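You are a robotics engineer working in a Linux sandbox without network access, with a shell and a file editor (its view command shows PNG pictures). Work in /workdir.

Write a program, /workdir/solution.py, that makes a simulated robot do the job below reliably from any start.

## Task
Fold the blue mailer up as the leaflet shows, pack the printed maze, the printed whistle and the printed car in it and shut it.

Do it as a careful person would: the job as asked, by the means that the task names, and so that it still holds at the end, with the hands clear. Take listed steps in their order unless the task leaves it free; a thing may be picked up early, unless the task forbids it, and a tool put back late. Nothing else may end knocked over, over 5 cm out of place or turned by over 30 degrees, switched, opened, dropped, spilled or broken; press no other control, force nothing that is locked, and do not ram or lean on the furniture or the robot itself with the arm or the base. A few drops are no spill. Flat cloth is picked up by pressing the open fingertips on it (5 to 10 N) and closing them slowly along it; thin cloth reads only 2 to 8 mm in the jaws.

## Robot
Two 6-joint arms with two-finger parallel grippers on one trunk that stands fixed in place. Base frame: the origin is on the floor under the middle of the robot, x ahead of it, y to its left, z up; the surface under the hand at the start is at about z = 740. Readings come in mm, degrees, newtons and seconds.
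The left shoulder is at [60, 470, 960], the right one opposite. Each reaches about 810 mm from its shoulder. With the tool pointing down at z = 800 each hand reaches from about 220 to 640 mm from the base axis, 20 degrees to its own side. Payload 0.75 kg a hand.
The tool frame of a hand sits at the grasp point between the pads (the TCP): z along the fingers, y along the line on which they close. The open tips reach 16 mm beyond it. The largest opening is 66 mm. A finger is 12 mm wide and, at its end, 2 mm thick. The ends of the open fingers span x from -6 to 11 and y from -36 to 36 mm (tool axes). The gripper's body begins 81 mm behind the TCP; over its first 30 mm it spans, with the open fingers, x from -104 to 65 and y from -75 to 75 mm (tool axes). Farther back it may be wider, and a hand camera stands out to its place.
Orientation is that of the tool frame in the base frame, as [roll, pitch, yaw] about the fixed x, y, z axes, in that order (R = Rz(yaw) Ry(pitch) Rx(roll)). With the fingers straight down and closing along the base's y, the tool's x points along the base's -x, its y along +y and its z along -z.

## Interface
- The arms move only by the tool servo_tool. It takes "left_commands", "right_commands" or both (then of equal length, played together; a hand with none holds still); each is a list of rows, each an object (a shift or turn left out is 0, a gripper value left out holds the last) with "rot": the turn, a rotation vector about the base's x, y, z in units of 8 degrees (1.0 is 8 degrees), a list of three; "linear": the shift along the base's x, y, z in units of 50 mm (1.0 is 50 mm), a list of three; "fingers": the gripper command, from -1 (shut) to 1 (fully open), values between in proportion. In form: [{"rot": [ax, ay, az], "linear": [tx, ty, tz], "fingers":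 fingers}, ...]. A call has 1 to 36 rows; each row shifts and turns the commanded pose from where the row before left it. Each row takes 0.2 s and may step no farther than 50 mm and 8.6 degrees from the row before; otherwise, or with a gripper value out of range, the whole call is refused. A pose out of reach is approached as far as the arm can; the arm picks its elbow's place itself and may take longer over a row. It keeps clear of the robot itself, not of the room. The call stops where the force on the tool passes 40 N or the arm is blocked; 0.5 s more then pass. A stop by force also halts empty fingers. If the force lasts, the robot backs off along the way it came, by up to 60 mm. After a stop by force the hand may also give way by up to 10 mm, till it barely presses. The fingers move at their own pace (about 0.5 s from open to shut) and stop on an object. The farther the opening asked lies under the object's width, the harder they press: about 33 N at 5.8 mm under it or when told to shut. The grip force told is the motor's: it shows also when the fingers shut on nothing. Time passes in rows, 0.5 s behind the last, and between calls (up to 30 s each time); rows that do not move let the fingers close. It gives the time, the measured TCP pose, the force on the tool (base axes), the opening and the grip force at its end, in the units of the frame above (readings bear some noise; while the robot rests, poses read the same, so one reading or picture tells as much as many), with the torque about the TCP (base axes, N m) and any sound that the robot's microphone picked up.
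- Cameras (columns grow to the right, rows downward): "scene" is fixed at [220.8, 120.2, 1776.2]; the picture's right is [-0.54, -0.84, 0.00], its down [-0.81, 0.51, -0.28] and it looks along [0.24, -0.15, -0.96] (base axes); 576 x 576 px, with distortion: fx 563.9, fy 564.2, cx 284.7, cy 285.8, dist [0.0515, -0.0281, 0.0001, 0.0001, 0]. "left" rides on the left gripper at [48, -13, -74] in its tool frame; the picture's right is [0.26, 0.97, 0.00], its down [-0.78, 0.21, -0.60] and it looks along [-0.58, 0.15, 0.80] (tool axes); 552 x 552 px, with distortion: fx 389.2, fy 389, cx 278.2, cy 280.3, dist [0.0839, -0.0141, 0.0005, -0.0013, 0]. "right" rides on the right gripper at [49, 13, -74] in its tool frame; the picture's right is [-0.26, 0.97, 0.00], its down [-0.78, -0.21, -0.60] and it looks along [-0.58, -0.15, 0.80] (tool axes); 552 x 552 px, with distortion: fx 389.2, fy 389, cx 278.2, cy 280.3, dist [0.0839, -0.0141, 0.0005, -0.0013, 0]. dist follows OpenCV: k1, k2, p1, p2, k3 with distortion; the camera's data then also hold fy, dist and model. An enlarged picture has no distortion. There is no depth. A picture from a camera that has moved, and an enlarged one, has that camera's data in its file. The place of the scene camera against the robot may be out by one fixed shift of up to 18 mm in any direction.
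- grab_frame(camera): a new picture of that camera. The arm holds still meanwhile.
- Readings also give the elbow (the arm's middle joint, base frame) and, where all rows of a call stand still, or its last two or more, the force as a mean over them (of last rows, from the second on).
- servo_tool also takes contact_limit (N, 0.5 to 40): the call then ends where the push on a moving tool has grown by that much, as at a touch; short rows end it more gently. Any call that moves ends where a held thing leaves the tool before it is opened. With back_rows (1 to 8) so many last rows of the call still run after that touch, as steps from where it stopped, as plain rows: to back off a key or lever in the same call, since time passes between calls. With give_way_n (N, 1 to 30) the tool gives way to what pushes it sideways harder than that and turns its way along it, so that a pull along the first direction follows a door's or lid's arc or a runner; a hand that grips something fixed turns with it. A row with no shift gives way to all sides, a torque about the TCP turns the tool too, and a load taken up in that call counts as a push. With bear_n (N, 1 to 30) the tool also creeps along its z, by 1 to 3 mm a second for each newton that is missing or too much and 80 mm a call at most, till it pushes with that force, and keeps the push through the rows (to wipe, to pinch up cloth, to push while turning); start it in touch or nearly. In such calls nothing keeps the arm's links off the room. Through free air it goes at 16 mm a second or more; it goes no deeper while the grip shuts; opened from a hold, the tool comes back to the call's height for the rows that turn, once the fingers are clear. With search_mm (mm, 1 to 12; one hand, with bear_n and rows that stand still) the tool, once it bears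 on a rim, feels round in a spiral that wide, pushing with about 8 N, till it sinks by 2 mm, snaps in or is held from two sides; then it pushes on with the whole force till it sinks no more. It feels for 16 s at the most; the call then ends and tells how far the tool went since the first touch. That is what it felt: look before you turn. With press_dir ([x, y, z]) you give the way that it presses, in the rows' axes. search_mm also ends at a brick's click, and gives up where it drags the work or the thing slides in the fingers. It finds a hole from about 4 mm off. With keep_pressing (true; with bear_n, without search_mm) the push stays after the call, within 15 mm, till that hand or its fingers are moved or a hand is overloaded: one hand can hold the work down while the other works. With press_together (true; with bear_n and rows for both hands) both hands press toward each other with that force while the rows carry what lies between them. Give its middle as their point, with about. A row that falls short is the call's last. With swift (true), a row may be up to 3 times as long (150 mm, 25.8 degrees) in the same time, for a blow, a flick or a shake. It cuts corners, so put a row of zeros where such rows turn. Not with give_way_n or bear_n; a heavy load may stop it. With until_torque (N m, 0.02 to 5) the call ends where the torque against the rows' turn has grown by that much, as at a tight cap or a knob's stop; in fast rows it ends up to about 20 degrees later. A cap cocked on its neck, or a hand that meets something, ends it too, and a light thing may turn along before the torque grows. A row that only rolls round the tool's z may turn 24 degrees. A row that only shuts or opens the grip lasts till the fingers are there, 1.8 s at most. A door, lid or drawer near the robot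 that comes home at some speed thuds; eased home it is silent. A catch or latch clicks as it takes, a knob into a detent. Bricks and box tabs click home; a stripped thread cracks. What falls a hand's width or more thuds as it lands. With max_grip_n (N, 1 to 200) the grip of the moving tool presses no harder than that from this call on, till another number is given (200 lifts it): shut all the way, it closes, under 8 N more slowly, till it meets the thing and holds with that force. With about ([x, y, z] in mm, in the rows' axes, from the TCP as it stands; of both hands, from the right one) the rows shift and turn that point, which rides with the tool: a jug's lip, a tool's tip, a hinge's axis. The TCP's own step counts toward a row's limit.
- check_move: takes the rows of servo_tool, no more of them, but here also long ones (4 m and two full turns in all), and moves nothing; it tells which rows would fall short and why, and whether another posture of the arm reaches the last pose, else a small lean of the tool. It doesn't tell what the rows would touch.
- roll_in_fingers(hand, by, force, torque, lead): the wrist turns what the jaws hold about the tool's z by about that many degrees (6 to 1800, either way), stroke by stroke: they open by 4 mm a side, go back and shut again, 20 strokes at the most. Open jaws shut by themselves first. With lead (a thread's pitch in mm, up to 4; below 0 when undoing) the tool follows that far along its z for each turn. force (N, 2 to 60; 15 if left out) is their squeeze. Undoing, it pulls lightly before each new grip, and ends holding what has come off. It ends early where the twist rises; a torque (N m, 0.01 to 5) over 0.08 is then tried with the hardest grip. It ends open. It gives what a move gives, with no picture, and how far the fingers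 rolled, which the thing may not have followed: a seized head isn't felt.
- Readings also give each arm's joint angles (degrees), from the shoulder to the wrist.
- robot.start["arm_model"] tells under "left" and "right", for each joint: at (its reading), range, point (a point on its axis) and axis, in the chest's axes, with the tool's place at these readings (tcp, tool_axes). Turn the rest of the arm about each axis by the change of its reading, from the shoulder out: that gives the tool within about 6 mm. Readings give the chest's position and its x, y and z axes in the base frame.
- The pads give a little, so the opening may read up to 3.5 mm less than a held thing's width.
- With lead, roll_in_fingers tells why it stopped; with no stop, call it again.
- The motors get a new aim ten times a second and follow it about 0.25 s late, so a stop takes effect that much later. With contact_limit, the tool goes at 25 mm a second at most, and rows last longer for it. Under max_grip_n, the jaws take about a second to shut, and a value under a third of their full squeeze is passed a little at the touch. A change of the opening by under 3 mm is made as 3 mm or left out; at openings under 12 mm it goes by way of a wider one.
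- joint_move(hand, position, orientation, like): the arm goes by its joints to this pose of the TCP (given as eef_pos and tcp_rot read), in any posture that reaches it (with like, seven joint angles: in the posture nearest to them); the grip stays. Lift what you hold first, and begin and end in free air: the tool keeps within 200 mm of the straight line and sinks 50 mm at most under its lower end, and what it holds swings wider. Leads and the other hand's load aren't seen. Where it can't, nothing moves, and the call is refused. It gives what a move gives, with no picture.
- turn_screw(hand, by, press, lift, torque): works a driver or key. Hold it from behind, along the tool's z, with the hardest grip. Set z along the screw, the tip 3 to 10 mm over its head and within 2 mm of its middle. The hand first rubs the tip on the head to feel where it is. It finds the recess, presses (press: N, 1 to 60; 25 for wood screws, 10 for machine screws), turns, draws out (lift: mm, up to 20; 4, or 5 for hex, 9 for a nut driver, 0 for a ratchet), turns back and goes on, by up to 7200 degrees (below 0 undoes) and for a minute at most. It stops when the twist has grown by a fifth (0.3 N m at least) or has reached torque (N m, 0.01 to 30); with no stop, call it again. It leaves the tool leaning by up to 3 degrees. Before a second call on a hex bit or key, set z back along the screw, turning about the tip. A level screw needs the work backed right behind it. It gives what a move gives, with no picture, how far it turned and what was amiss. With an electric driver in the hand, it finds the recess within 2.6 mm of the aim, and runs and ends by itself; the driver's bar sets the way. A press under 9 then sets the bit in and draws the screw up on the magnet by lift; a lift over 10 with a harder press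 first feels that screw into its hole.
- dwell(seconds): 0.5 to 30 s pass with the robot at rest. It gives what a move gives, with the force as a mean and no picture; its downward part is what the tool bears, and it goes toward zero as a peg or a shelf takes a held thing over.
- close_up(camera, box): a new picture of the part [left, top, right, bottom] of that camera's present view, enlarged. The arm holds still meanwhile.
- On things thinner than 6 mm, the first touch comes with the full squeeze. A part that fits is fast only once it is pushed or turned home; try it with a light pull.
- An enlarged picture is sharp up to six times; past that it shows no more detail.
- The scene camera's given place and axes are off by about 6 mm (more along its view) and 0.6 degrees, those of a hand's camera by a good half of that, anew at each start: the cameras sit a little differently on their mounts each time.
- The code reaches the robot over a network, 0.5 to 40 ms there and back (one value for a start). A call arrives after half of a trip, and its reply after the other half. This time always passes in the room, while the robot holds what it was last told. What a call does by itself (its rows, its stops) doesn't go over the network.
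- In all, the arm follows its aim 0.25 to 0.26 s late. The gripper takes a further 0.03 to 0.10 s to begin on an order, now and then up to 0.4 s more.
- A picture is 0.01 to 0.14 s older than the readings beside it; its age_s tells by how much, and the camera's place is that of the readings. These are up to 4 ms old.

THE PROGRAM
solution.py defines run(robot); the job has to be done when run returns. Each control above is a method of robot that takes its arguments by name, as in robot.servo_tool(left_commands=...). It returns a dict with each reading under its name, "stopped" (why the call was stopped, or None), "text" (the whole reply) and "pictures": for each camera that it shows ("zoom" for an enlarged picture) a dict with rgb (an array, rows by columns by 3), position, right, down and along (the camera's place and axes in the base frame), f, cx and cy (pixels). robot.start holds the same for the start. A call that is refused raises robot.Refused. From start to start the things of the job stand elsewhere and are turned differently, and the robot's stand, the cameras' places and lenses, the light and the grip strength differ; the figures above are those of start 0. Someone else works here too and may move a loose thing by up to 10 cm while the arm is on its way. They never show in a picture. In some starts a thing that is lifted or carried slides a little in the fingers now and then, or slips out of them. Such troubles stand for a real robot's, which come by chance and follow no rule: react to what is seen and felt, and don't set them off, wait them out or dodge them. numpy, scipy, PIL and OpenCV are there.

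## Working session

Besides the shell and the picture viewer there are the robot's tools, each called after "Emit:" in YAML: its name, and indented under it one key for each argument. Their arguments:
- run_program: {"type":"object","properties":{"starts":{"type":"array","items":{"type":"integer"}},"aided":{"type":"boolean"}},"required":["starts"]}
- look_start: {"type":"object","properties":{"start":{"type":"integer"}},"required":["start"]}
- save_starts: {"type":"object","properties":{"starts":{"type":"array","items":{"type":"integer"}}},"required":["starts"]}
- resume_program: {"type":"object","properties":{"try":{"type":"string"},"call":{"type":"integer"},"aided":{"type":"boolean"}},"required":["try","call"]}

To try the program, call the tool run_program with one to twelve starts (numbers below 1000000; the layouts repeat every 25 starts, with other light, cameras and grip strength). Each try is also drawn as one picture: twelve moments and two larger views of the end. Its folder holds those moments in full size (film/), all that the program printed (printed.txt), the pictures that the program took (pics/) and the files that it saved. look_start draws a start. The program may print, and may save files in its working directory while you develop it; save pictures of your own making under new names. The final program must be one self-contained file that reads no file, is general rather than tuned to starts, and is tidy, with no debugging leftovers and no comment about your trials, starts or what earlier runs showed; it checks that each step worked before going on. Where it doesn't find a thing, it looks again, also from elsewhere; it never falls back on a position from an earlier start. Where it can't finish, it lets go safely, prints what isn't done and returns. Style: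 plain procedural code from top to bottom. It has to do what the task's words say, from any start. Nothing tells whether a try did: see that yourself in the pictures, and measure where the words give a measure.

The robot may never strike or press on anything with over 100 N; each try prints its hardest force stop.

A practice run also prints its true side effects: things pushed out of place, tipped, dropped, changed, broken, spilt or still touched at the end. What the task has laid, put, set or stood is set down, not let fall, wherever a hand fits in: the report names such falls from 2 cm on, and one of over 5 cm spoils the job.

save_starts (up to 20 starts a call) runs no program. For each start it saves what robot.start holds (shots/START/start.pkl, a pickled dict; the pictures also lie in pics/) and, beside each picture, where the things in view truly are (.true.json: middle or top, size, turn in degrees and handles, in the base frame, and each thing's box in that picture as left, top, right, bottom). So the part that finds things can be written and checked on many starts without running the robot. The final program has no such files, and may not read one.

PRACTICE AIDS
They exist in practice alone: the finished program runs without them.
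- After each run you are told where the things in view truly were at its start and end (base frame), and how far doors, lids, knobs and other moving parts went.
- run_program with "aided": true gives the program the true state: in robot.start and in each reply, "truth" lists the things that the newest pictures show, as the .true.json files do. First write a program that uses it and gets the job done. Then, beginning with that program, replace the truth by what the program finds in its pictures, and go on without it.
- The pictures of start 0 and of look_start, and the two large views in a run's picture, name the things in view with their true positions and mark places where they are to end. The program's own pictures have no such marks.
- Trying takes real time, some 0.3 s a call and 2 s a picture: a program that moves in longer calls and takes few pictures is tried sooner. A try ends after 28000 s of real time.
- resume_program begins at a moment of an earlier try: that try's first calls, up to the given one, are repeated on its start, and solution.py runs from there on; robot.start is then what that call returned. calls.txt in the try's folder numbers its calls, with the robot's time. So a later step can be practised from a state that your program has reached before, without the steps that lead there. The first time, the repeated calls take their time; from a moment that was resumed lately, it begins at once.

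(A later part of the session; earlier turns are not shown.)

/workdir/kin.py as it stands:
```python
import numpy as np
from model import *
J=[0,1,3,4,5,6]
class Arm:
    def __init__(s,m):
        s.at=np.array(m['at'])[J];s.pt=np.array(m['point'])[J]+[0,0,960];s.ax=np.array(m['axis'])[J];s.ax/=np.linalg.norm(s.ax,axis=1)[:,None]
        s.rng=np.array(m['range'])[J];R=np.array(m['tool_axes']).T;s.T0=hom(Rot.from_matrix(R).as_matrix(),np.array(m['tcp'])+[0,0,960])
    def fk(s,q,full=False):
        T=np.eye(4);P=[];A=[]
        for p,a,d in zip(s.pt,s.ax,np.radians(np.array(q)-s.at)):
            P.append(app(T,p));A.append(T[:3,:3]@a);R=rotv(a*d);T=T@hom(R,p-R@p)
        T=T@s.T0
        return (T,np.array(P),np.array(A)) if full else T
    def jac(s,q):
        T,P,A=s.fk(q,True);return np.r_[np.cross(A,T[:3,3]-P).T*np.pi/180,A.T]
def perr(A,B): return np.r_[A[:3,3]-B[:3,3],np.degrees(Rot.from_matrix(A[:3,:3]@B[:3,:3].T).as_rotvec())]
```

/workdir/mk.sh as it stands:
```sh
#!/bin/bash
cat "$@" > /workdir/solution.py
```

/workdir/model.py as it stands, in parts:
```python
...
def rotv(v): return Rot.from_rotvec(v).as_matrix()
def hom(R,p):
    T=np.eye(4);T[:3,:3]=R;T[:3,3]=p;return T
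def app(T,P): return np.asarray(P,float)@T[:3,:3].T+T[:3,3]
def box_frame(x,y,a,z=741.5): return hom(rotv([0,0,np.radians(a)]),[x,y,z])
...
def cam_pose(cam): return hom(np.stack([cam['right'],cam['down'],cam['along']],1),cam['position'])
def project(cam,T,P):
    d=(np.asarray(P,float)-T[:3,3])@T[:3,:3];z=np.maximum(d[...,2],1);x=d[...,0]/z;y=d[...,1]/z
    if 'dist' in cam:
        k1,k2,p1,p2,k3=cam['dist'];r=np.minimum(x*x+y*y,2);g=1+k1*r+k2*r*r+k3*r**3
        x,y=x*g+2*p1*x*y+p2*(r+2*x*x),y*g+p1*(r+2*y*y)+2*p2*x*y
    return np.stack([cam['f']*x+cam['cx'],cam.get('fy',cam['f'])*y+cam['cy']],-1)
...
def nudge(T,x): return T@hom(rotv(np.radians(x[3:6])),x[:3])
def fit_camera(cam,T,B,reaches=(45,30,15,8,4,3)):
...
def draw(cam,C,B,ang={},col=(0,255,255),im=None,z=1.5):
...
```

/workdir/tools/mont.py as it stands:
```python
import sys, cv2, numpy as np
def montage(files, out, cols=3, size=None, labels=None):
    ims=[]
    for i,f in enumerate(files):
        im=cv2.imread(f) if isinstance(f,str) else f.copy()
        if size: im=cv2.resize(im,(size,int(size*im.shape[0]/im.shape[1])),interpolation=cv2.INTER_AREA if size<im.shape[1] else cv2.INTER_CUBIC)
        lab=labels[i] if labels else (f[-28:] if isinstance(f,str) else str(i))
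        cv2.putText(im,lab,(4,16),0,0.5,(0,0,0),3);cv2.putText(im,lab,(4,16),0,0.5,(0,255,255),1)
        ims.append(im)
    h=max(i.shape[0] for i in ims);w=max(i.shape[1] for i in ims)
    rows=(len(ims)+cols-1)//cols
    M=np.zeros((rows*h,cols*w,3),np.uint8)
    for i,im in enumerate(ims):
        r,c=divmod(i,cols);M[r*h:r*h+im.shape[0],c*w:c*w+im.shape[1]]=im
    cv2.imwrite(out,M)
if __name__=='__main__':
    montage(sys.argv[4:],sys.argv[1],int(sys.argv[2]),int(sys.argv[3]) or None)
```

```bash
cd /workdir; cat > tools/rd.py <<'E'
import sys,glob,pickle,json,numpy as np,cv2
sys.path.insert(0,'/workdir');sys.path.insert(0,'/workdir/tools')
from mont import montage
from model import *
np.set_printoptions(precision=1,suppress=True,linewidth=200)
def loadcam(f):
    cam={k:(np.array(v) if isinstance(v,list) else v) for k,v in json.load(open(f[:-3]+'json')).items()};cam['rgb']=cv2.imread(f)[...,::-1].copy();return cam
def loadrun(d):
    L=pickle.load(open(d+'/log.pkl','rb'));F=[f for f in sorted(glob.glob(d+'/pics/*.png')) if not f.split('/')[-1].startswith('000')]
    P=[l for l in L if l['name'] in('grab_frame','close_up')]
    assert len(P)==len(F),(len(P),len(F))
    for l,f in zip(P,F): l['cam']=loadcam(f);l['file']=f
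    return L,P
def tcp(r,h): return hom(Rot.from_euler('xyz',r[h+'_tcp_rot'],degrees=True).as_matrix(),r[h+'_eef_pos'])
def last(): return sorted(glob.glob('/workdir/runs/*'))[-1]
E
cat > tools/cal.py <<'E'
from rd import *
from kin import *
d=sys.argv[1];L,P=loadrun(d);st=pickle.load(open(d+'/start.pkl','rb'))
t=[t for t in st['truth'] if t['name']=='blue mailer'][0];B=box_frame(t['centre'][0],t['centre'][1],t['yaw']+90)
ims=[];out=[]
for l in P:
    h=l['k']['camera'];cam=l['cam'];T=cam_pose(cam);T[:3,:3]=Rot.from_matrix(T[:3,:3]).as_matrix()
    C,inf=fit_camera(cam,T,B)
    ims.append(draw(cam,C,B,im=draw(cam,T,B,col=(0,0,255))))
    if h=='scene': print('scene',perr(C,T));continue
    A=Arm(st['arm_model'][h]);q=np.array(l['read'][h+'_joint angles'])[J];Tt=tcp(l['read'],h)
    true=C@np.linalg.inv(T)@Tt;e=perr(true,Tt)
    print(h[0],Tt[:3,3].round(),q.round(),'fk',perr(A.fk(q),Tt)[:3],'err',e,'dq',np.linalg.solve(A.jac(q),e),len(inf['P']),round(np.median(abs(inf['res'])),2))
    out.append((h,q,Tt,T,inf,cam))
pickle.dump((B,st,out),open(d+'/cal.pkl','wb'))
montage(ims[:12],'view/a.png',4,480)
E
python3 tools/cal.py runs/006_start3
```

```text
scene [ 5.9 -5.4 19.8 -0.2  0.6  0.3]
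l [332. -27. 973.] [ 62.  56.  15.  -1. 109.  43.] fk [ 0.5  0.3 -0. ] err [ 2.5  6.4  4.4  1.9 -1.5  1.3] dq [ 0.2  1.9 -4.7 -2.3  3.8  0.7] 179 0.16
l [335. -36. 950.] [ 62.  60.  11.  -1. 108.  52.] fk [0.5 0.2 0.3] err [ 3.5  4.4 10.4  1.  -2.1  1.2] dq [   0.3 -399.   803.9   -1.1 -405.     5.2] 161 0.17
l [329.  14. 912.] [59. 39. 59.  0. 82. 15.] fk [-0.4 -0.4 -0.4] err [ 3.5  4.1  4.2  2.1 -1.3 -0. ] dq [ 0.3  0.4 -1.5 -2.2  2.2  0.6] 163 0.14
l [358.  98. 896.] [ 48.  34.  72.   9.  84. -16.] fk [-0.4 -0.1  0.1] err [ 3.   5.5  3.4  2.4 -0.6 -0.4] dq [ 0.2  0.4 -1.4 -2.1  2.3  0.7] 179 0.18
l [329. -59. 886.] [ 65.  45.  54.  -7.  69. 112.] fk [-0.3 -0.1  0.2] err [ 4.1  3.4  5.2  2.3 -1.9  0.2] dq [ 0.4  0.7 -2.2 -2.8  3.   0.8] 125 0.2
l [342.  44. 955.] [50. 40. 51. 18. 98. 31.] fk [ 0.3 -0.3  0.1] err [ 4.5  5.3  3.8  2.5 -0.8  0.1] dq [ 0.1  0.9 -2.7 -2.1  3.   1.2] 224 0.28
l [369. 152. 868.] [ 42.  19. 103.  12.  48. -50.] fk [ 0.4 -0.   0.3] err [-0.9  5.5  1.8  2.   0.3 -1.3] dq [ 0.  -0.1 -0.7 -1.9  2.4  0.2] 215 0.23
l [336.  -9. 922.] [ 59.  61.  16.   3. 111.  41.] fk [-0.1 -0.2  0.2] err [ 1.3  7.4  2.2  2.2 -1.6  0.9] dq [ 0.3 -3.1  5.7 -2.5 -1.6  0.6] 180 0.2
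l [331. 168. 956.] [ 54.   5. 106. -14.  59. -11.] fk [-0.2 -0.4  0.4] err [ 2.7  5.7  3.9  1.7 -0.9 -0.4] dq [-0.  -0.3 -0.3 -1.7  1.5 -0.2] 233 0.16
l [404.  72. 955.] [ 47.  57.  19.   8. 118. -16.] fk [-0.3 -0.2 -0.5] err [ 0.7  6.6  1.1  2.5 -0.5  1.1] dq [ 0.1  0.5 -1.2 -1.8  2.1  1. ] 191 0.19
l [403.  71. 966.] [ 46.  58.  14.   9. 121. -14.] fk [ 0.5 -0.  -0.2] err [ 0.8  7.3  5.2  1.7 -1.2  1.2] dq [ 0.  -9.7 18.3 -2.8 -8.2 -0.9] 205 0.2
l [330.  74. 974.] [59. 25. 71. -9. 84.  0.] fk [ 0.2  0.  -0.1] err [ 4.2  6.1  5.2  1.7 -1.3  0.1] dq [ 0.  -0.2 -0.5 -2.   1.5  0.1] 205 0.16
l [368. -35. 863.] [56. 55. 39.  7. 82. 91.] fk [ 0.1  0.2 -0.4] err [ 5.9  4.8  4.2  2.4 -1.2  0.5] dq [ 0.1  1.3 -3.5 -2.4  3.4  1.2] 91 0.13
l [356. -73. 860.] [62. 69. 12. -1. 94. 94.] fk [-0.6 -0.  -0.2] err [ 2.6  7.7  3.7  2.1 -1.8  0.7] dq [  0.3 -57.3 115.   -2.6 -56.7   1.6] 127 0.17
l [355. -72. 859.] [62. 69. 12. -1. 93. 94.] fk [ 0.  -0.2  0.4] err [ 2.5  8.2  3.2  2.2 -1.8  0.7] dq [  0.3 -41.3  82.8  -2.7 -40.4   1.3] 125 0.15
l [344. -40. 863.] [53. 52. 48. 24. 78. 53.] fk [ 0.2 -0.1  0.3] err [ 3.2  2.9  1.2  2.8 -0.8 -0.1] dq [ 0.3  1.4 -3.5 -2.7  3.3  2.2] 74 0.26
l [331. 222. 951.] [ 37.  -4. 118.  12.  50. -45.] fk [0.2 0.1 0.1] err [-1.   7.3  1.9  2.   0.3 -1.1] dq [-0.3 -0.3 -0.5 -1.8  2.3 -0.1] 272 0.23
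l [331. -65. 918.] [ 67.  62.  17. -12.  98.  66.] fk [ 0.2  0.1 -0.2] err [ 2.4  4.9  5.2  1.9 -1.9  1.2] dq [ 0.4  2.9 -6.5 -2.7  4.7  0.1] 148 0.11
r [ 358. -100.  870.] [ 51.  30.  84.   0.  66. -39.] fk [ 0.1 -0.4 -0.1] err [ 6.8 -1.3  1.2 -1.2 -0.7  1.7] dq [-0.2  0.8 -1.6 -1.4  1.3 -1.3] 131 0.31
r [ 329. -109.  912.] [53. 22. 88. -0. 70.  6.] fk [ 0.4 -0.1  0.5] err [ 6.1 -4.1  1.7 -1.6 -1.3  1.7] dq [-0.   0.3 -0.7 -2.1  1.  -1. ] 151 0.14
r [330. -89. 906.] [55. 26. 84. -0. 70. 23.] fk [-0.3  0.   0.1] err [ 5.4 -4.4  2.7 -1.8 -1.4  1.6] dq [ 0.1  0.1 -0.8 -2.3  1.3 -0.8] 155 0.17
r [351.  14. 897.] [ 56.  64.  14.   8. 109.  75.] fk [ 0.3 -0.1  0.4] err [-0.7 -6.9 -0.  -2.4 -1.5  0.6] dq [ 0.6 -5.8 11.6 -2.9 -4.5 -1.3] 115 0.15
r [ 329. -393.  953.] [  -1.  -19.  135.   30.   55. -106.] fk [-0.1 -0.2 -0.1] err [ 3.4 -2.8  3.  -0.8  1.   2.3] dq [-0.4  1.5 -2.3 -1.3  2.6 -1.2] 270 0.28
r [ 330. -116.  920.] [55. 27. 80. -6. 83. 11.] fk [ 0.1 -0.2  0.1] err [ 7.1 -4.5  3.8 -1.6 -1.4  1.5] dq [-0.1  0.1 -0.7 -2.2  1.  -1.1] 188 0.17
r [ 330. -104.  954.] [ 59.  15.  91. -13.  65.  42.] fk [-0.5 -0.3 -0.2] err [ 4.9 -5.3  3.  -1.8 -1.8  1.3] dq [ 0.1 -0.3  0.1 -2.4  0.6 -0.7] 155 0.14
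r [ 338. -170.  967.] [ 45.  13.  91.   4.  79. -41.] fk [-0.   0.3  0. ] err [ 7.7 -3.6  2.  -1.2 -0.5  1.5] dq [-0.5  0.8 -1.6 -1.3  1.4 -1.5] 249 0.27
r [335.  15. 961.] [ 60.  58.  13.   2. 112.  43.] fk [ 0.1 -0.  -0.2] err [ 1.8 -4.6  0.8 -2.1 -1.5  0.2] dq [  0.5   5.1 -10.4  -2.5   6.4  -0.3] 164 0.17
r [330. -80. 897.] [56. 19. 98. -1. 48. 19.] fk [-0.2 -0.   0.1] err [ 3.7 -3.3  1.1 -1.7 -1.4  1.6] dq [ 0.1  0.1 -0.5 -2.2  1.  -0.6] 144 0.13
r [330. -20. 913.] [ 63.  20.  99. -19.  32. 102.] fk [ 0.1  0.2 -0.1] err [-0.4 -2.2 -0.6 -2.3 -1.8  1.1] dq [ 0.7  0.1 -0.2 -3.3  1.5  0.9] 145 0.14
r [331.   8. 907.] [ 62.  65.  12.  -6. 115.  58.] fk [-0.2 -0.1 -0.1] err [-0.2 -6.9  2.5 -2.1 -1.8  0.6] dq [  0.6 -41.3  83.1  -0.8 -40.6   4.1] 151 0.17
r [ 330. -154.  971.] [49. 16. 86.  0. 83. -6.] fk [-0.1 -0.4 -0.6] err [ 7.5 -5.3  2.2 -1.3 -1.   1.4] dq [-0.4  0.3 -0.9 -1.8  0.9 -1.4] 213 0.19
r [ 406. -375.  936.] [  0.  11. 106.  28.  77. -96.] fk [ 0.1 -0.1 -0.3] err [ 4.3 -2.9  0.9 -0.6  0.9  1.9] dq [ 0.   1.6 -2.6 -1.3  2.3 -0.4] 278 0.31
r [335.  28. 909.] [ 67.  63.  16. -17. 107.  58.] fk [-0.2  0.4  0.3] err [ 0.4 -6.   3.4 -1.9 -1.9  0.3] dq [ 0.5 -4.4  8.6 -2.3 -3.1  0.8] 158 0.13
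r [391.  16. 902.] [49. 55. 34. 20. 90. 81.] fk [-0.3  0.1 -0.1] err [-0.4 -4.7 -1.6 -2.4 -1.1  1.2] dq [ 0.5  0.7 -1.5 -2.4  2.2  0. ] 130 0.14
r [ 330. -261.  899.] [ 34.  -5. 131.  12.  36. -47.] fk [-0.3 -0.3 -0.1] err [ 4.7 -2.6  1.5 -1.1 -0.2  2.3] dq [-0.8  0.6 -1.2 -0.5  1.5 -2.6] 204 0.2
r [330.  79. 932.] [ 69.  44.  50. -17.  69. 114.] fk [ 0.2  0.2 -0.1] err [-0.3 -1.8  1.2 -2.4 -1.8  0.5] dq [ 0.8  0.8 -1.6 -2.4  2.4 -0.3] 175 0.17
```

View /workdir/view/a.png

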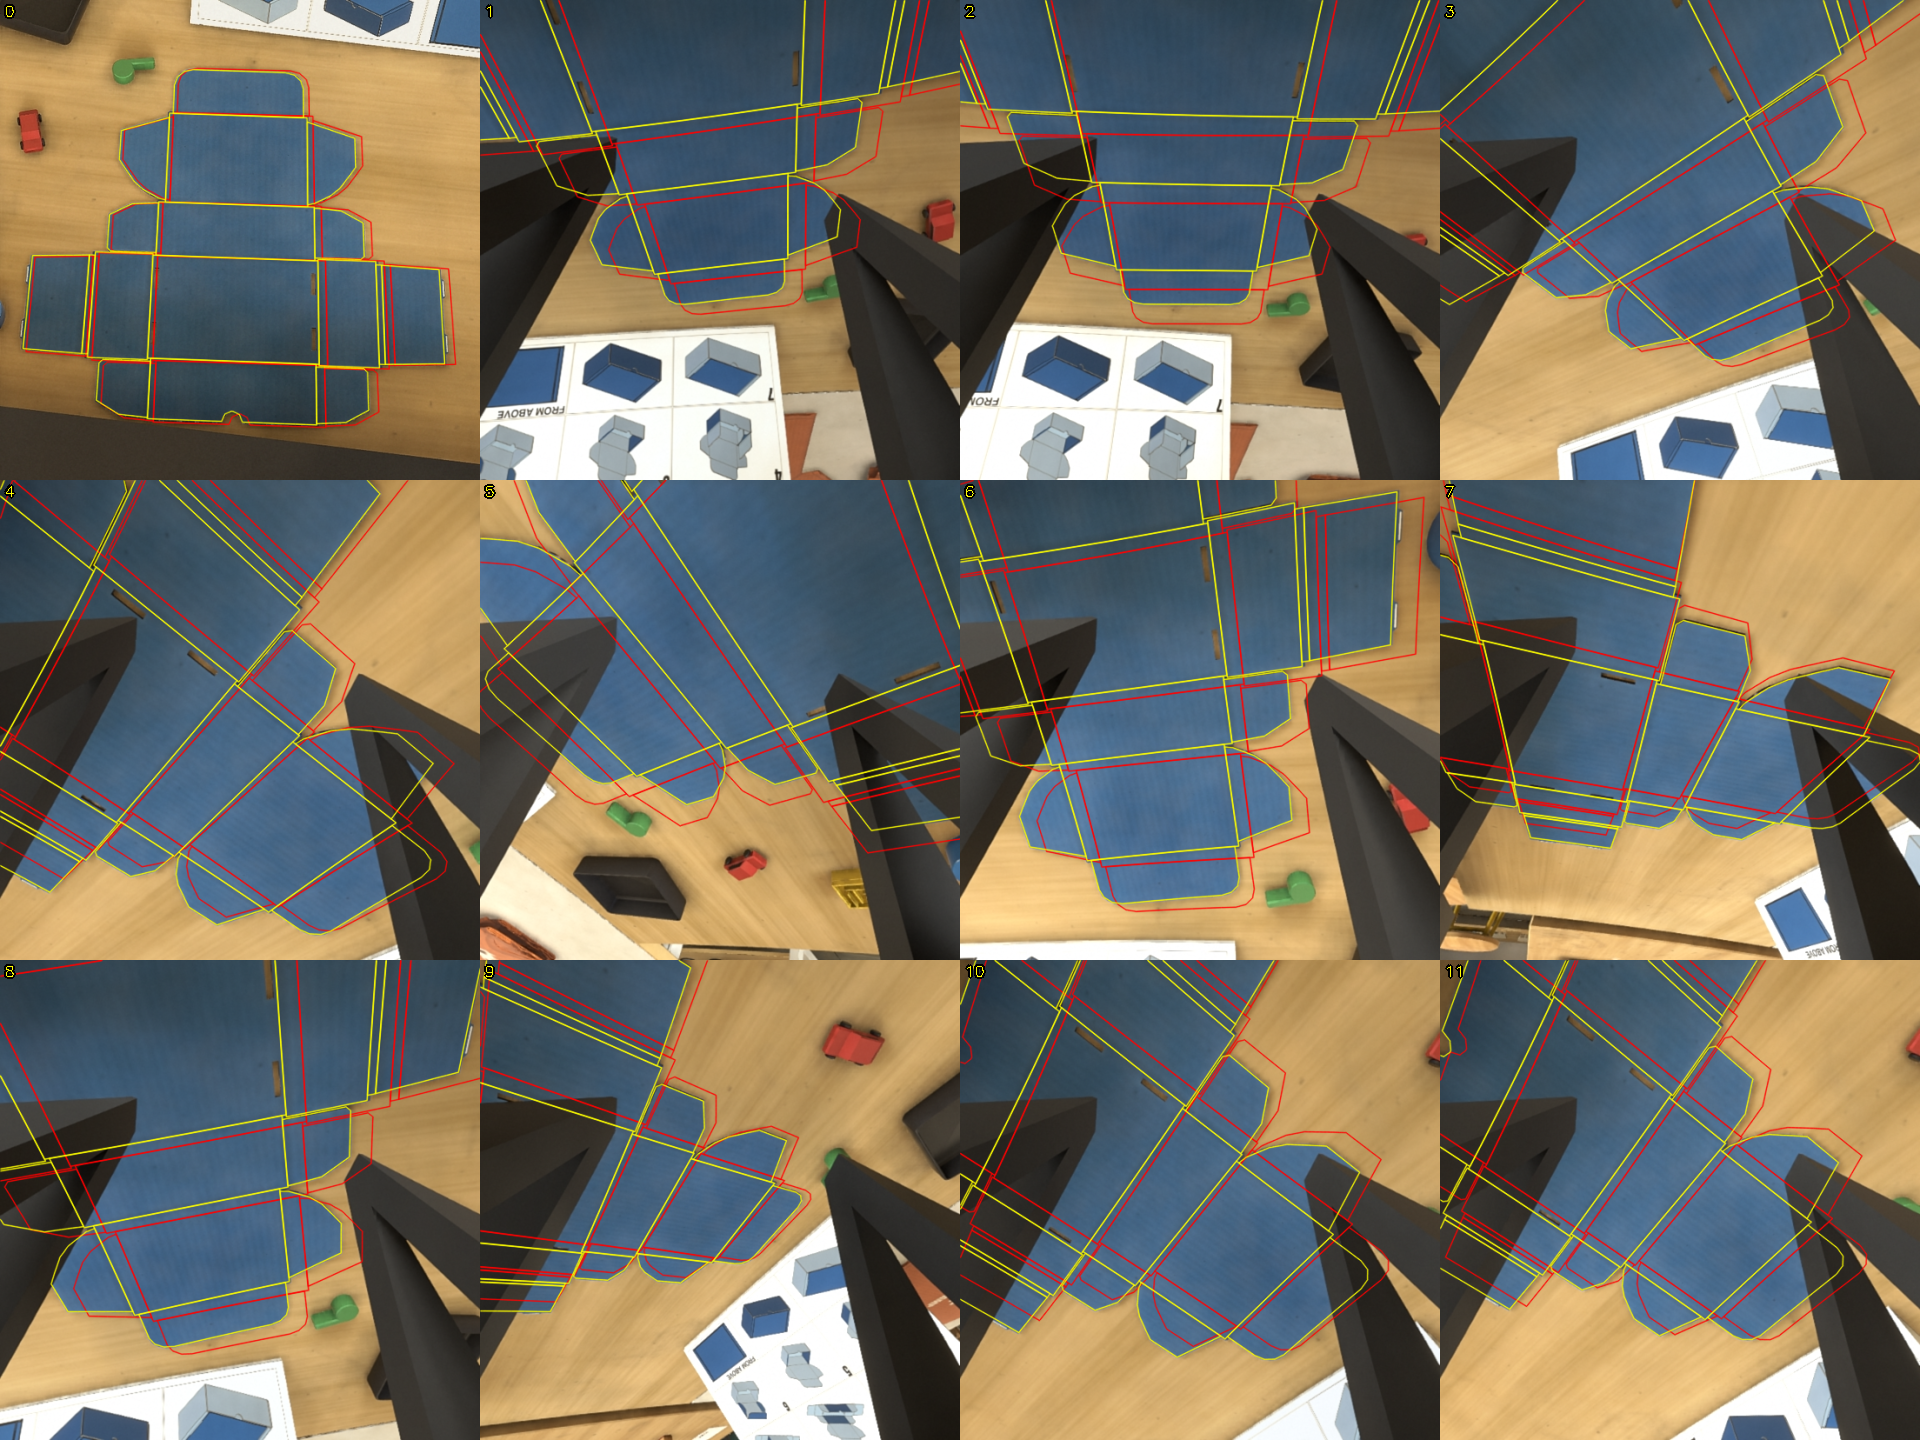

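```bash
cd /workdir; python3 tools/cal.py runs/006_start6 > /dev/null; cat > tools/cal2.py <<'E'
from rd import *
from kin import *
def grav(A,q):
    T,P,X=A.fk(q,True);com=[(P[1]+P[2])/2,(P[2]+P[4])/2,P[4]*0.45+T[:3,3]*0.55];m=[0.9,0.9,0.9];first=[1,2,5]
    tau=np.zeros(6)
    for c,mm,f in zip(com,m,first):
        for j in range(f+1): tau[j]+=X[j]@np.cross(c-P[j],[0,0,-9.81*mm])/1000
    return tau
for d in sys.argv[1:]:
  B,st,out=pickle.load(open(d+'/cal.pkl','rb'))
  for h in ('left','right'):
    A=Arm(st['arm_model'][h]);V=[o for o in out if o[0]==h]
    G=[grav(A,o[1]) for o in V]
    for name,use in (('off',[1,0,0,0]),('off+mount',[1,1,0,0]),('+grav',[1,1,1,0]),('+base',[1,1,1,1])):
        def camT(x,o,g):
            q=o[1];dq=x[:6]+x[12:18]*g*use[2]
            D=A.fk(q+dq)@np.linalg.inv(A.fk(q))
            if use[3]: D=hom(np.eye(3),x[21:24])@hom(rotv(np.radians(x[24:27])),A.pt[1]-rotv(np.radians(x[24:27]))@A.pt[1])@D
            return nudge(D@o[3],x[6:12]*use[1])
        def f(x):
            r=[]
            dB=B@box_frame(x[18],x[19],x[20],0)@np.linalg.inv(B)
            for o,g in zip(V,G):
                i=o[4];r.append(((project(o[5],camT(x,o,g),app(dB,i['P'][::2]))-i['m'][::2])*i['n'][::2]).sum(1))
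            return np.r_[np.concatenate(r),x[:6]/3,x[6:9]/2,x[9:12]/.3,x[12:18]/1,x[18:21]/.3,x[21:24]/3,x[24:27]/.5]
        r=least_squares(f,np.zeros(27),loss='soft_l1');x=r.x
        print(d[-6:],h,name,'res px',round(np.mean(abs(r.fun[:-27])),2),'off',x[:6].round(2),'mount',x[6:12],'g',np.array2string(x[12:18],precision=2),'B',x[18:21],'base',x[21:])
E
python3 tools/cal2.py runs/006_start3 runs/006_start6
```

```text
start3 left off res px 1.81 off [ 0.4 -0.1 -0.4 -2.6  1.4 -0.3] mount [-0.  0.  0. -0. -0. -0.] g [ 0. -0.  0.  0.  0. -0.] B [-0.   0.2 -1. ] base [0. 0. 0. 0. 0. 0.]
start3 left off+mount res px 1.36 off [ 0.3  0.6 -0.8 -2.6  1.6  0.7] mount [-0.1  2.4 -4.4 -0.2 -0.5  0. ] g [ 0. -0. -0. -0.  0.  0.] B [-0.1  0.3 -0.3] base [0. 0. 0. 0. 0. 0.]
start3 left +grav res px 1.35 off [ 0.3  1.1 -0.8 -2.6  1.6  0.7] mount [-0.3  2.9 -5.5 -0.3 -0.4 -0. ] g [-0.   -0.02 -0.03 -0.3  -0.13 -0.  ] B [ 0.  -0.1 -0.3] base [0. 0. 0. 0. 0. 0.]
start3 left +base res px 1.29 off [ 0.   1.1 -1.7 -2.9  1.6  0.5] mount [-0.9  1.6 -5.4 -0.4 -0.4  0.1] g [-0.   -0.05  0.11 -0.34 -0.21 -0.01] B [ 0.   0.  -0.2] base [-1.9 -0.6  3.5  0.2  0.8 -0. ]
start3 right off res px 1.56 off [-0.   0.1 -1.3 -1.7  2.2  0.6] mount [-0.  0. -0.  0. -0.  0.] g [ 0.  0. -0.  0.  0.  0.] B [-0.3 -0.4 -1.5] base [0. 0. 0. 0. 0. 0.]
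start3 right off+mount res px 0.67 off [ 0.3  0.5 -0.9 -1.9  1.6 -0.3] mount [-4.  -0.3 -0.7 -0.7  0.   0.1] g [-0. -0. -0. -0.  0.  0.] B [-0.5 -2.3 -0.4] base [0. 0. 0. 0. 0. 0.]
start3 right +grav res px 0.6 off [ 0.4  0.9 -0.8 -1.9  1.4 -0.4] mount [-4.3  1.9 -2.8 -0.6  0.1  0. ] g [-0.   -0.01 -0.06 -0.57 -0.23  0.01] B [-0.4 -1.3 -0.2] base [0. 0. 0. 0. 0. 0.]
start3 right +base res px 0.57 off [ 0.4  0.7 -0.9 -2.   1.4 -0.5] mount [-4.2  0.7 -3.  -0.8  0.1  0. ] g [-0.   -0.01 -0.04 -0.64 -0.27  0.01] B [-0. -0. -0.] base [ 1.6  1.6  1.  -0.1  0.4  0. ]
start6 left off res px 0.99 off [-0.2 -0.  -0.2 -0.1  0.4  5.2] mount [-0. -0.  0.  0.  0.  0.] g [-0.  0.  0. -0. -0. -0.] B [-0.1  2.6 -0.1] base [0. 0. 0. 0. 0. 0.]
start6 left off+mount res px 0.58 off [-0.1 -0.2  0.1  0.   0.1  6. ] mount [-3.7  0.1  2.7 -0.2  0.2  0.2] g [-0. -0. -0.  0. -0. -0.] B [ 0.  -1.6  0.6] base [0. 0. 0. 0. 0. 0.]
start6 left +grav res px 0.52 off [-0.1 -0.3  0.3  0.  -0.   6. ] mount [-3.3  1.7  0.2 -0.2  0.2  0.1] g [-0.    0.02  0.01 -0.49 -0.17 -0.01] B [ 0.  -0.5  0.6] base [0. 0. 0. 0. 0. 0.]
start6 left +base res px 0.5 off [ 0.  -0.3 -0.3 -0.1  0.1  5.9] mount [-3.9  1.6 -0.3 -0.3  0.2  0.2] g [-0.    0.01  0.12 -0.58 -0.3  -0.01] B [-0.  -0.   0.4] base [ 1.7  1.9 -0.2  0.   0.4 -0. ]
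start6 right off res px 0.93 off [-1.8 -0.2 -0.8  4.2  1.4 -0.6] mount [ 0. -0.  0.  0.  0.  0.] g [-0.  0.  0. -0.  0.  0.] B [ 5.5  0.5 -0.2] base [0. 0. 0. 0. 0. 0.]
start6 right off+mount res px 0.8 off [-1.7  0.  -1.1  4.2  1.6 -0.9] mount [-2.   0.7 -2.3  0.2  0.1  0.1] g [ 0.  0.  0. -0.  0.  0.] B [3.5 0.3 0.3] base [0. 0. 0. 0. 0. 0.]
start6 right +grav res px 0.71 off [-1.6  0.4 -1.7  4.2  1.4 -1. ] mount [-1.9  2.7 -4.2  0.3  0.1  0.1] g [ 0.   -0.01  0.13 -0.61 -0.28 -0.06] B [4.1 0.3 0.5] base [0. 0. 0. 0. 0. 0.]
start6 right +base res px 0.62 off [-1.9  0.6 -1.9  4.1  1.4 -1.1] mount [-1.2  1.5 -3.5  0.2 -0.1  0.1] g [ 0.   -0.01  0.18 -0.42 -0.17 -0.06] B [0.  0.  0.1] base [-4.8 -1.5  0.   0.6  0.2 -0. ]
```

```bash
cd /workdir
cat > arm.py <<'E'
import numpy as np
from model import *
SIDE={'left':1,'right':-1}
UPPER,BEND,FORE,HAND,TIP=305.94,11.31,300.0,200.0,16.0
LIMITS=np.array([[-175,175],[-104,70],[2,178],[-175,175],[-105,126],[-175,175]],float)
def ry(a):
    c,s=np.cos(np.radians(a)),np.sin(np.radians(a));return np.array([[c,0,s],[0,1,0],[-s,0,c]])
def rz(a):
    c,s=np.cos(np.radians(a)),np.sin(np.radians(a));return np.array([[c,-s,0],[s,c,0],[0,0,1]])
def unit(v):
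    v=np.array(v,float);return v/np.linalg.norm(v)
def frame(z,x):
    z=unit(z);x=np.array(x,float);x=unit(x-z*(x@z));return np.stack([x,np.cross(z,x),z],1)
def fk(h,q,links=False):
    s=SIDE[h];A=rz(-s*q[0]);sh=np.array([60,470.*s,960])
    el=sh+(A@ry(q[1]+BEND))[:,2]*UPPER;F=A@ry(q[1]+q[2]);wr=el+F[:,2]*FORE
    R=F@rz(-s*q[3])@ry(q[4])@rz(-s*q[5]);T=hom(R,wr+R[:,2]*HAND)
    return (T,el,wr) if links else T
def ik(h,T,near):
    s=SIDE[h];w=T[:3,3]-T[:3,2]*HAND-[60,470.*s,960];r=np.hypot(w[0],w[1]);d=np.hypot(r,w[2])
    az=np.degrees(np.arctan2(w[1],w[0]));d=min(d,UPPER+FORE-0.5)
    a=np.degrees(np.arccos((UPPER**2+d*d-FORE**2)/(2*UPPER*d)));b=np.degrees(np.arccos((FORE**2+d*d-UPPER**2)/(2*FORE*d)))
    e=np.degrees(np.arctan2(r,w[2]));q2=e-a-BEND;q3=e+b-q2
    M=(rz(az)@ry(q2+q3)).T@T[:3,:3];out=[]
    for k in (1,-1):
        q5=k*np.degrees(np.arccos(np.clip(M[2,2],-1,1)));q4=np.degrees(np.arctan2(k*M[1,2],k*M[0,2]));q6=np.degrees(np.arctan2(k*M[2,1],-k*M[2,0]))
        out.append(np.array([-s*az,q2,q3,-s*q4,q5,-s*q6]))
    return min(out,key=lambda q:abs(q-near).sum())
E
python3 - <<'E'
import sys;sys.path.insert(0,'tools')
from rd import *
from arm import *
from kin import perr,J
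L,P=loadrun('runs/006_start3')
for h in ('left','right'):
    E=[];Q=[]
    for l in L:
        q=np.array(l['read'][h+'_joint angles'])[J];T=tcp(l['read'],h);E.append(perr(fk(h,q),T));Q.append(ik(h,T,q)-q)
    print(np.mean(E,0).round(2),np.std(E,0).round(2),np.median(np.abs(Q),0))
E
```

```text
[ 0.3 -0.1 -0.2  0.   0.  -0. ] [0.3 0.3 0.4 0.1 0.1 0.1] [0.  0.1 0.1 0.  0.  0.1]
[ 0.3  0.2 -0.2 -0.   0.   0.1] [0.3 0.2 0.3 0.1 0.1 0.1] [0.  0.1 0.1 0.  0.  0.1]
```

```bash
cd /workdir; cat > tools/cal3.py <<'E'
from rd import *
from arm import *
for d in sys.argv[1:]:
  B,st,out=pickle.load(open(d+'/cal.pkl','rb'));res={}
  for h in ('left','right'):
    V=[o for o in out if o[0]==h]
    Q=[ik(h,o[2],o[1]) for o in V]
    def f(x):
        r=[]
        for o,q in zip(V,Q):
            i=o[4];C=nudge(fk(h,q+x[:6])@np.linalg.inv(fk(h,q))@o[3],x[6:12]);r.append(((project(o[5],C,i['P'][::2])-i['m'][::2])*i['n'][::2]).sum(1))
        return np.r_[np.concatenate(r),x[:6]/3,x[6:9]/.7,x[9:12]/.1]
    r=least_squares(f,np.zeros(12),loss='soft_l1');res[h]=r.x;print(h,r.x,np.mean(abs(r.fun)))
  pickle.dump(res,open('cal_%s.pkl'%d.split('start')[1],'wb'))
E
python3 tools/cal3.py runs/006_start3 runs/006_start6
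cat > dev.py <<'E'
import sys,pickle,json,os
import numpy as np
from arm import *
np.set_printoptions(precision=1,suppress=True,linewidth=220)
S={};OUT=[None]
def say(*a):
    if OUT[0] is None: OUT[0]=open('out.txt','w')
    print(*a,file=OUT[0],flush=True)
def read_pose(h):
    o=S['o'];return hom(Rot.from_euler('xyz',o[h+'_tcp_rot'],degrees=True).as_matrix(),o[h+'_eef_pos'])
def joints(h): return ik(h,read_pose(h),np.array(S['o'][h+'_joint angles'])[[0,1,3,4,5,6]])
TIPT=hom(np.eye(3),[0,0,TIP])
def tip(h): return fk(h,joints(h)+S['cal'][h][:6])@TIPT
def begin(robot,start=None,resume=None):
    if resume:
        d,n=resume;L=pickle.load(open(f'/workdir/runs/{d}/log.pkl','rb'));S.update([l for l in L if l['n']==n][0]['state'])
        S.update(robot=robot,log=[],n=n);return
    S.update(robot=robot,o=robot.start,log=[],n=0,scene={k:v for k,v in robot.start['pictures']['scene'].items() if k!='rgb'},truth={})
    S['cal']=pickle.load(open(f'/workdir/cal_{start}.pkl','rb'));S['cmd']={h:read_pose(h) for h in SIDE};S['goal']={h:tip(h) for h in SIDE};note(robot.start)
def note(o):
    for t in o.get('truth',[]): S['truth'][t['name']]=dict(t,n=S['n'])
def snap():
    import copy
    return copy.deepcopy({k:({a:b for a,b in v.items() if a not in('pictures','truth')} if k=='o' else v) for k,v in S.items() if k not in('robot','log')})
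def call(name,after=None,**k):
    o=getattr(S['robot'],name)(**k);S['n']+=1;note(o)
    if 'left_eef_pos' in o: S['o']=o
    if after: after(o)
    S['log'].append(dict(n=S['n'],name=name,k=k,read={a:b for a,b in S['o'].items() if a not in('pictures','truth')},state=snap()))
    return o
def save(): pickle.dump(S['log'],open('log.pkl','wb'))
def box():
    t=S['truth']['blue mailer'];return box_frame(t['centre'][0],t['centre'][1],t['yaw']+90,740)
SHORT={'front wall':'front','back wall':'back','lid':'lid','tuck flap':'tuck'}
for n,s in (('left','L'),('right','R')):
    for a,b in (('outer wall','outer'),('wall top','top'),('inner wall','inner'),('front ear','earF'),('back ear','earB'),('lid wing','wing')): SHORT[n+' '+a]=b+s
def angles(fresh=False): return {b:int(S['truth']['blue mailer '+a]['now']) for a,b in SHORT.items() if 'blue mailer '+a in S['truth'] and (not fresh or S['truth']['blue mailer '+a]['n']==S['n'])}
def blend(A,B,t): return hom(rotv(Rot.from_matrix(B[:3,:3]@A[:3,:3].T).as_rotvec()*t)@A[:3,:3],A[:3,3]+t*(B[:3,3]-A[:3,3]))
def gap(A,B): return np.linalg.norm(A[:3,3]-B[:3,3]),np.degrees(Rot.from_matrix(B[:3,:3]@A[:3,:3].T).magnitude())
def dense(A,way,step,turn=6):
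    out=[]
    for B in way:
        d,a=gap(A,B);n=max(1,int(np.ceil(max(d/step,a/turn)-1e-6)));out+=[blend(A,B,(i+1)/n) for i in range(n)];A=B
    return out
def move(left=None,right=None,step=30,fl=None,fr=None,turn=6,**k):
    W={h:dense(S['goal'][h],w,step,turn) for h,w in (('left',left),('right',right)) if w is not None};F={'left':fl,'right':fr}
    n=max(len(w) for w in W.values())
    for h in W: W[h]+=[W[h][-1]]*(n-len(W[h]))
    for i in range(0,n,36):
        R={};C={}
        for h in W:
            q=joints(h)+S['cal'][h][:6];c=S['cmd'][h];R[h+'_commands']=[]
            for T in W[h][i:i+36]:
                q=ik(h,T@np.linalg.inv(TIPT),q);N=fk(h,q-S['cal'][h][:6])
                if gap(fk(h,q)@TIPT,T)[0]>1 or (q<LIMITS[:,0]).any() or (q>LIMITS[:,1]).any(): say('UNREACHABLE',h,T[:3,3],q)
                r=dict(linear=((N[:3,3]-c[:3,3])/50).tolist(),rot=(np.degrees(Rot.from_matrix(N[:3,:3]@c[:3,:3].T).as_rotvec())/8).tolist())
                if F[h] is not None: r['fingers']=F[h]
                R[h+'_commands'].append(r);c=N
            C[h]=(c,T)
        def after(o):
            for h in W:
                S['cmd'][h],S['goal'][h]=(read_pose(h),tip(h)) if o['stopped'] else C[h]
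        o=call('servo_tool',after,**R,**k)
        if o['stopped']: say('STOP',o['stopped']);break
    return o
def pose(p,z,x,B=None):
    return (box() if B is None else B)@hom(frame(z,x),p)
def show(tag,h,B=None):
    o=S['o'];Bi=np.linalg.inv(box() if B is None else B);T=Bi@tip(h);G=Bi@S['goal'][h];t=S['truth']['blue mailer']
    snd=[l for l in o['text'].split('\n') if 'sound' in l or 'heard' in l]
    say(S['n'],tag,h[0],T[:3,3],'e',T[:3,3]-G[:3,3],round(gap(T,G)[1],1),'F',Bi[:3,:3]@o[h+'_ft_force'],'w',o[h+'_width'],'box',[int(a) for a in t['centre']+[t['yaw'],t['tilt']]],' '.join(f'{a}={b}' for a,b in angles(True).items() if b),*snd)
def zoom(P=None,half=190):
    if P is None: P=app(box(),[30,0,40])
    cam=S['scene'];c=project(cam,cam_pose(cam),P);r=half*cam['f']/np.linalg.norm(np.array(P)-cam['position'])
    c=np.clip(c,r,575-r)
    return call('close_up',camera='scene',box=[int(c[0]-r),int(c[1]-r),int(c[0]+r),int(c[1]+r)])
def look(h): return call('grab_frame',camera=h)
def sd(a): return np.sin(np.radians(a))
def cd(a): return np.cos(np.radians(a))
E
cat > head.py <<'E'
import sys;sys.path.insert(0,'/workdir')
from dev import *
def run(robot):
    try: go(robot)
    finally: save()
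E
cat > exp/e4.py <<'E'
def go(robot):
    begin(robot,3);B=box()
    zl=[0,-sd(25),-cd(25)];zr=[0,sd(35),-cd(35)];x=[-1,0,0]
    move([pose([0,40,80],zl,x)],[pose([0,-245,60],zr,x)],fl=-1,fr=-1);show('hover','left');show('hover','right')
    for z in (20,10,6,3,0,-3,-6):
        move([pose([0,40,z+3],zl,x)],[pose([0,-245,max(z,-3)],zr,x)],step=8);show('down','left');show('down','right')
    move(right=[pose([0,-245,0],zr,x)]);show('up','right');show('held','left')
    zoom()
    for v in (-235,-231,-228,-225):
        move(right=[pose([0,v,0],zr,x,B)],step=3);show('in','right')
    for a in (3,6,10,15,20,30,40,50):
        move(right=[pose([0,-164.9-60*cd(a),60*sd(a)],zr,x,B)],step=3);show('arc%d'%a,'right')
        if a in (10,30,50): zoom()
    move(right=[pose([0,-260,40],zr,x,B)],step=10);show('off','right');show('held','left')
    zoom();show('off','right')
E
./mk.sh head.py exp/e4.py; cat > res.sh <<'E'
#!/bin/bash
cd /workdir; d=$(ls -d runs/* | tail -1); echo $d; cat $d/out.txt | cut -c1-${W:-230} | tail -${N:-80}
f=$(ls $d/pics/*.png | grep -v '/000_' | tail -${P:-12}); [ -n "$f" ] && python3 tools/mont.py view/a.png ${C:-4} ${Z:-420} $f
E
chmod +x res.sh
```

```text
left [ 0.3  0.6 -0.8 -2.6  1.7  0.9 -0.7  2.2 -4.3 -0.3 -0.4 -0.1] 1.374686287384115
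right [ 0.4  0.6 -1.1 -1.9  1.5 -0.6 -4.3  0.7 -0.2 -0.6  0.1  0.1] 0.8034132933524709
left [-0.1 -0.1  0.1 -0.   0.2  5.4 -2.5  0.3  2.  -0.3  0.2  0.2] 0.6365997874103991
right [-1.6 -0.  -0.9  4.3  1.8 -0.5 -1.8 -0.1 -3.9  0.   0.2  0.1] 1.0078626750642914
```

Emit:
run_program:
  starts: [3]
  aided: true

```text
start 3: the program ran to its end; ended at 24 s after 27 calls; force stops 0; side effects: order box is still touched; picture: runs/007_start3/film.png
truly, at the start (base frame, mm): blue mailer middle [325.0, -43.0, 741.0], turned -85.0 degrees; printed maze middle [397.0, 268.0, 748.0], turned -177.0 degrees; blue mailer inside top [329.0, -43.0, 743.0], turned -85.0 degrees; printed whistle middle [603.0, 107.0, 748.0], turned -79.0 degrees; printed car middle [510.0, 215.0, 749.0], turned -163.0 degrees; blue mailer back wall middle [417.0, -36.0, 741.0], turned to -0.0 degrees (shut 90.0, open 0.0); blue mailer right outer wall middle [336.0, -169.0, 741.0], turned to -0.0 degrees (shut 90.0, open 0.0); blue mailer front wall middle [234.0, -51.0, 741.0], turned to 0.0 degrees (shut 90.0, open 0.0); blue mailer right back ear middle [425.0, -152.0, 741.0], turned to 0.0 degrees (shut 90.0, open 0.0); blue mailer left outer wall middle [315.0, 82.0, 741.0], turned to -0.0 degrees (shut 90.0, open 0.0); blue mailer right wall top middle [339.0, -205.0, 741.0], turned to 0.0 degrees (shut 90.0, open 0.0); blue mailer left back ear middle [406.0, 80.0, 741.0], turned to 0.0 degrees (shut 90.0, open 0.0); blue mailer right front ear middle [245.0, -167.0, 741.0], turned to -0.0 degrees (shut 90.0, open 0.0); blue mailer lid middle [506.0, -29.0, 741.0], turned to -0.0 degrees (shut 90.0, open 0.0); blue mailer left front ear middle [226.0, 65.0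, 741.0], turned to -0.0 degrees (shut 90.0, open 0.0); blue mailer right lid wing middle [515.0, -134.0, 741.0], turned to 0.0 degrees (shut 90.0, open 0.0)
truly, at the end (base frame, mm): blue mailer middle [326.0, -45.0, 741.0], turned -85.0 degrees; printed maze middle [397.0, 268.0, 748.0], turned -177.0 degrees; blue mailer inside top [330.0, -45.0, 743.0], turned -85.0 degrees; printed whistle middle [603.0, 107.0, 748.0], turned -79.0 degrees; printed car middle [510.0, 215.0, 749.0], turned -163.0 degrees; blue mailer left outer wall middle [316.0, 81.0, 741.0], turned to 0.0 degrees (shut 90.0, open 0.0); blue mailer right inner wall middle [343.0, -241.0, 742.0], turned to -0.0 degrees (shut 90.0, open 0.0); blue mailer front wall middle [235.0, -53.0, 742.0], turned to 0.0 degrees (shut 90.0, open 0.0); blue mailer back wall middle [417.0, -37.0, 741.0], turned to 0.0 degrees (shut 90.0, open 0.0); blue mailer left front ear middle [226.0, 63.0, 742.0], turned to 0.0 degrees (shut 90.0, open 0.0); blue mailer left wall top middle [313.0, 116.0, 742.0], turned to -0.0 degrees (shut 90.0, open 0.0); blue mailer left back ear middle [406.0, 78.0, 741.0], turned to 0.0 degrees (shut 90.0, open 0.0); blue mailer right wall top middle [340.0, -206.0, 742.0], turned to -0.0 degrees (shut 90.0, open 0.0); blue mailer left inner wall middle [310.0, 152.0, 742.0], turned to -0.0 degrees (shut 90.0, open 0.0); blue mailer right outer wall middle [337.0, -170.0, 741.0], turned to 0.0 degrees (shut 90.0, open 0.0); blue mailer right front ear middle [246.0, -168.0, 742.0], turned to 0.0 degrees (shut 90.0, open 0.0)
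truly, parts that move: blue mailer back wall turns from 90 (shut) to 0 (open) degrees: -0 at the start, -0 to -0 on the way, 0 at the end; blue mailer right outer wall turns from 90 (shut) to 0 (open) degrees: -0 at the start, -0 to -0 on the way, 0 at the end; blue mailer front wall turns from 90 (shut) to 0 (open) degrees: 0 at the start, 0 to 0 on the way, 0 at the end; blue mailer right back ear turns from 90 (shut) to 0 (open) degrees: 0 at the start, 0 to 0 on the way, 0 at the end; blue mailer left outer wall turns from 90 (shut) to 0 (open) degrees: -0 at the start, -0 to -0 on the way, 0 at the end; blue mailer right wall top turns from 90 (shut) to 0 (open) degrees: 0 at the start, 0 to 0 on the way, -0 at the end; blue mailer left back ear turns from 90 (shut) to 0 (open) degrees: 0 at the start, 0 to 0 on the way, 0 at the end; blue mailer right front ear turns from 90 (shut) to 0 (open) degrees: -0 at the start, -0 to -0 on the way, 0 at the end
```

```bash
cd /workdir; ./res.sh
```

```text
runs/007_start3
1 hover l [-1.3 48.2 79.5] e [-1.3  8.2 -0.5] 0.6 F [-4.6  7.6  0.2] w 0.0 box [325, -43, 741, -85, 0] 
1 hover r [   0.7 -244.    70.8] e [ 0.7  1.  10.8] 1.6 F [2.1 1.  3.5] w 0.0 box [325, -43, 741, -85, 0] 
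2 down l [ 0.5 41.8 27.9] e [0.5 1.8 4.9] 0.5 F [ 0.2 -0.7  3.6] w 0.0 box [325, -43, 741, -85, 0] 
2 down r [  -1.6 -244.9   31. ] e [-1.6  0.1 11. ] 1.5 F [-1.9  0.2  3.8] w 0.0 box [325, -43, 741, -85, 0] 
3 down l [-0.3 42.4 16.1] e [-0.3  2.4  3.1] 0.3 F [-0.1 -0.2  3.2] w 0.0 box [325, -43, 741, -85, 0] 
3 down r [  -1.3 -245.4   21. ] e [-1.3 -0.4 11. ] 1.4 F [ 0.4 -0.9  5.1] w 0.0 box [325, -43, 741, -85, 0] 
4 down l [-0.4 42.3 12.6] e [-0.4  2.3  3.6] 0.4 F [ 0.8 -0.9  3.7] w 0.0 box [325, -43, 741, -85, 0] 
4 down r [  -2.9 -246.5   17.5] e [-2.9 -1.5 11.5] 1.1 F [-4.5 -0.3  4.5] w 0.0 box [325, -43, 741, -85, 0] 
5 down l [-0.7 42.9  8.2] e [-0.7  2.9  2.2] 0.2 F [-0.1  1.8  3.6] w 0.0 box [325, -43, 741, -85, 0] 
5 down r [  -2.7 -246.    14.9] e [-2.7 -1.  11.9] 1.2 F [-2.9 -0.9  3.8] w 0.0 box [325, -43, 741, -85, 0] 
6 down l [-0.6 42.4  6.1] e [-0.6  2.4  3.1] 0.2 F [0.7 0.2 3.4] w 0.0 box [325, -43, 741, -85, 0] 
6 down r [  -3.2 -245.7   11.9] e [-3.2 -0.7 11.9] 1.3 F [-3.9 -0.7  4.1] w 0.0 box [325, -43, 741, -85, 0] 
7 down l [-1.4 43.   2.3] e [-1.4  3.   2.3] 0.1 F [-1.3  2.   3.4] w 0.0 box [325, -43, 741, -85, 0] 
7 down r [  -3.1 -245.6    9.2] e [-3.1 -0.6 12.2] 1.3 F [-2.7 -0.3  4.5] w 0.0 box [325, -43, 741, -85, 0] 
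8 down l [-2.1 43.5  1.6] e [-1.1  2.5  4.6] 0.3 F [-2.9  5.4  8.2] w 0.0 box [326, -44, 741, -85, 0] 
8 down r [  -3.9 -244.5    9.1] e [-3.  -0.6 12.1] 1.3 F [-2.8 -0.9  3.9] w 0.0 box [326, -44, 741, -85, 0] 
9 up r [  -5.  -245.1    8.6] e [-5.  -0.1  8.6] 1.1 F [-3.6  1.2  1.3] w 0.0 box [326, -44, 741, -85, 0] 
9 held l [-2.  43.3  1.5] e [-1.1  2.2  4.5] 0.3 F [-2.4  4.3  6.9] w 0.0 box [326, -44, 741, -85, 0] 
11 in r [  -6.1 -235.5    8.7] e [-5.2 -1.6  8.7] 1.2 F [-3.8 -1.5  2.1] w 0.0 box [326, -44, 741, -85, 0] 
12 in r [  -6.1 -231.2    9. ] e [-5.2 -1.3  9. ] 1.2 F [-2.8 -1.7  3.3] w 0.0 box [326, -44, 741, -85, 0] 
13 in r [  -6.4 -228.7    9.2] e [-5.5 -1.8  9.2] 1.2 F [-5.3 -1.6  3.3] w 0.0 box [326, -44, 741, -85, 0] 
14 in r [  -5.9 -225.7    9.3] e [-5.  -1.8  9.3] 1.2 F [-6.1 -2.3  4.4] w 0.0 box [326, -44, 741, -85, 0] 
15 arc3 r [  -6.3 -225.9    9.1] e [-5.4 -2.2  5.9] 1.2 F [-5.5 -1.   1.3] w 0.0 box [326, -44, 741, -85, 0] 
16 arc6 r [  -7.  -225.7    8.8] e [-6.2 -3.2  2.5] 1.3 F [-1.3 -0.1 -3.5] w 0.0 box [326, -45, 741, -85, 0] 
17 arc10 r [  -8.5 -225.8    9.6] e [-7.7 -3.9 -0.8] 1.7 F [ 0.2  0.1 -6.3] w 0.0 box [326, -45, 741, -85, 0] 
19 arc15 r [  -8.3 -224.3   14.6] e [-7.5 -3.5 -0.9] 1.8 F [-0.3 -0.5 -6.8] w 0.0 box [326, -45, 741, -85, 0] 
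20 arc20 r [  -8.3 -223.1   19.8] e [-7.4 -3.9 -0.7] 1.8 F [-0.8 -0.4 -7.7] w 0.0 box [326, -45, 741, -85, 0] 
21 arc30 r [  -8.2 -218.3   29.3] e [-7.4 -3.5 -0.7] 1.8 F [ 0.6 -0.3 -7. ] w 0.0 box [326, -45, 741, -85, 0] 
23 arc40 r [  -8.6 -212.2   37.5] e [-7.8 -3.5 -1. ] 1.9 F [-1.7 -0.3 -5.9] w 0.0 box [326, -45, 741, -85, 0] 
24 arc50 r [  -9.  -206.    44.3] e [-8.1 -4.6 -1.6] 1.6 F [-0.7 -0.8 -6.6] w 0.0 box [326, -45, 741, -85, 0] 
26 off r [  -3.3 -257.8   43.3] e [-2.5  0.1  3.3] 1.3 F [ 6.9  1.3 -5.9] w 0.0 box [326, -45, 741, -85, 0] 
26 held l [-1.7 43.7  1.2] e [-0.9  1.6  4.2] 0.4 F [-2.3  4.   8.3] w 0.0 box [326, -45, 741, -85, 0] 
27 off r [  -3.3 -257.8   43.3] e [-2.5  0.1  3.3] 1.3 F [ 6.9  1.3 -5.9] w 0.0 box [326, -45, 741, -85, 0] 
```

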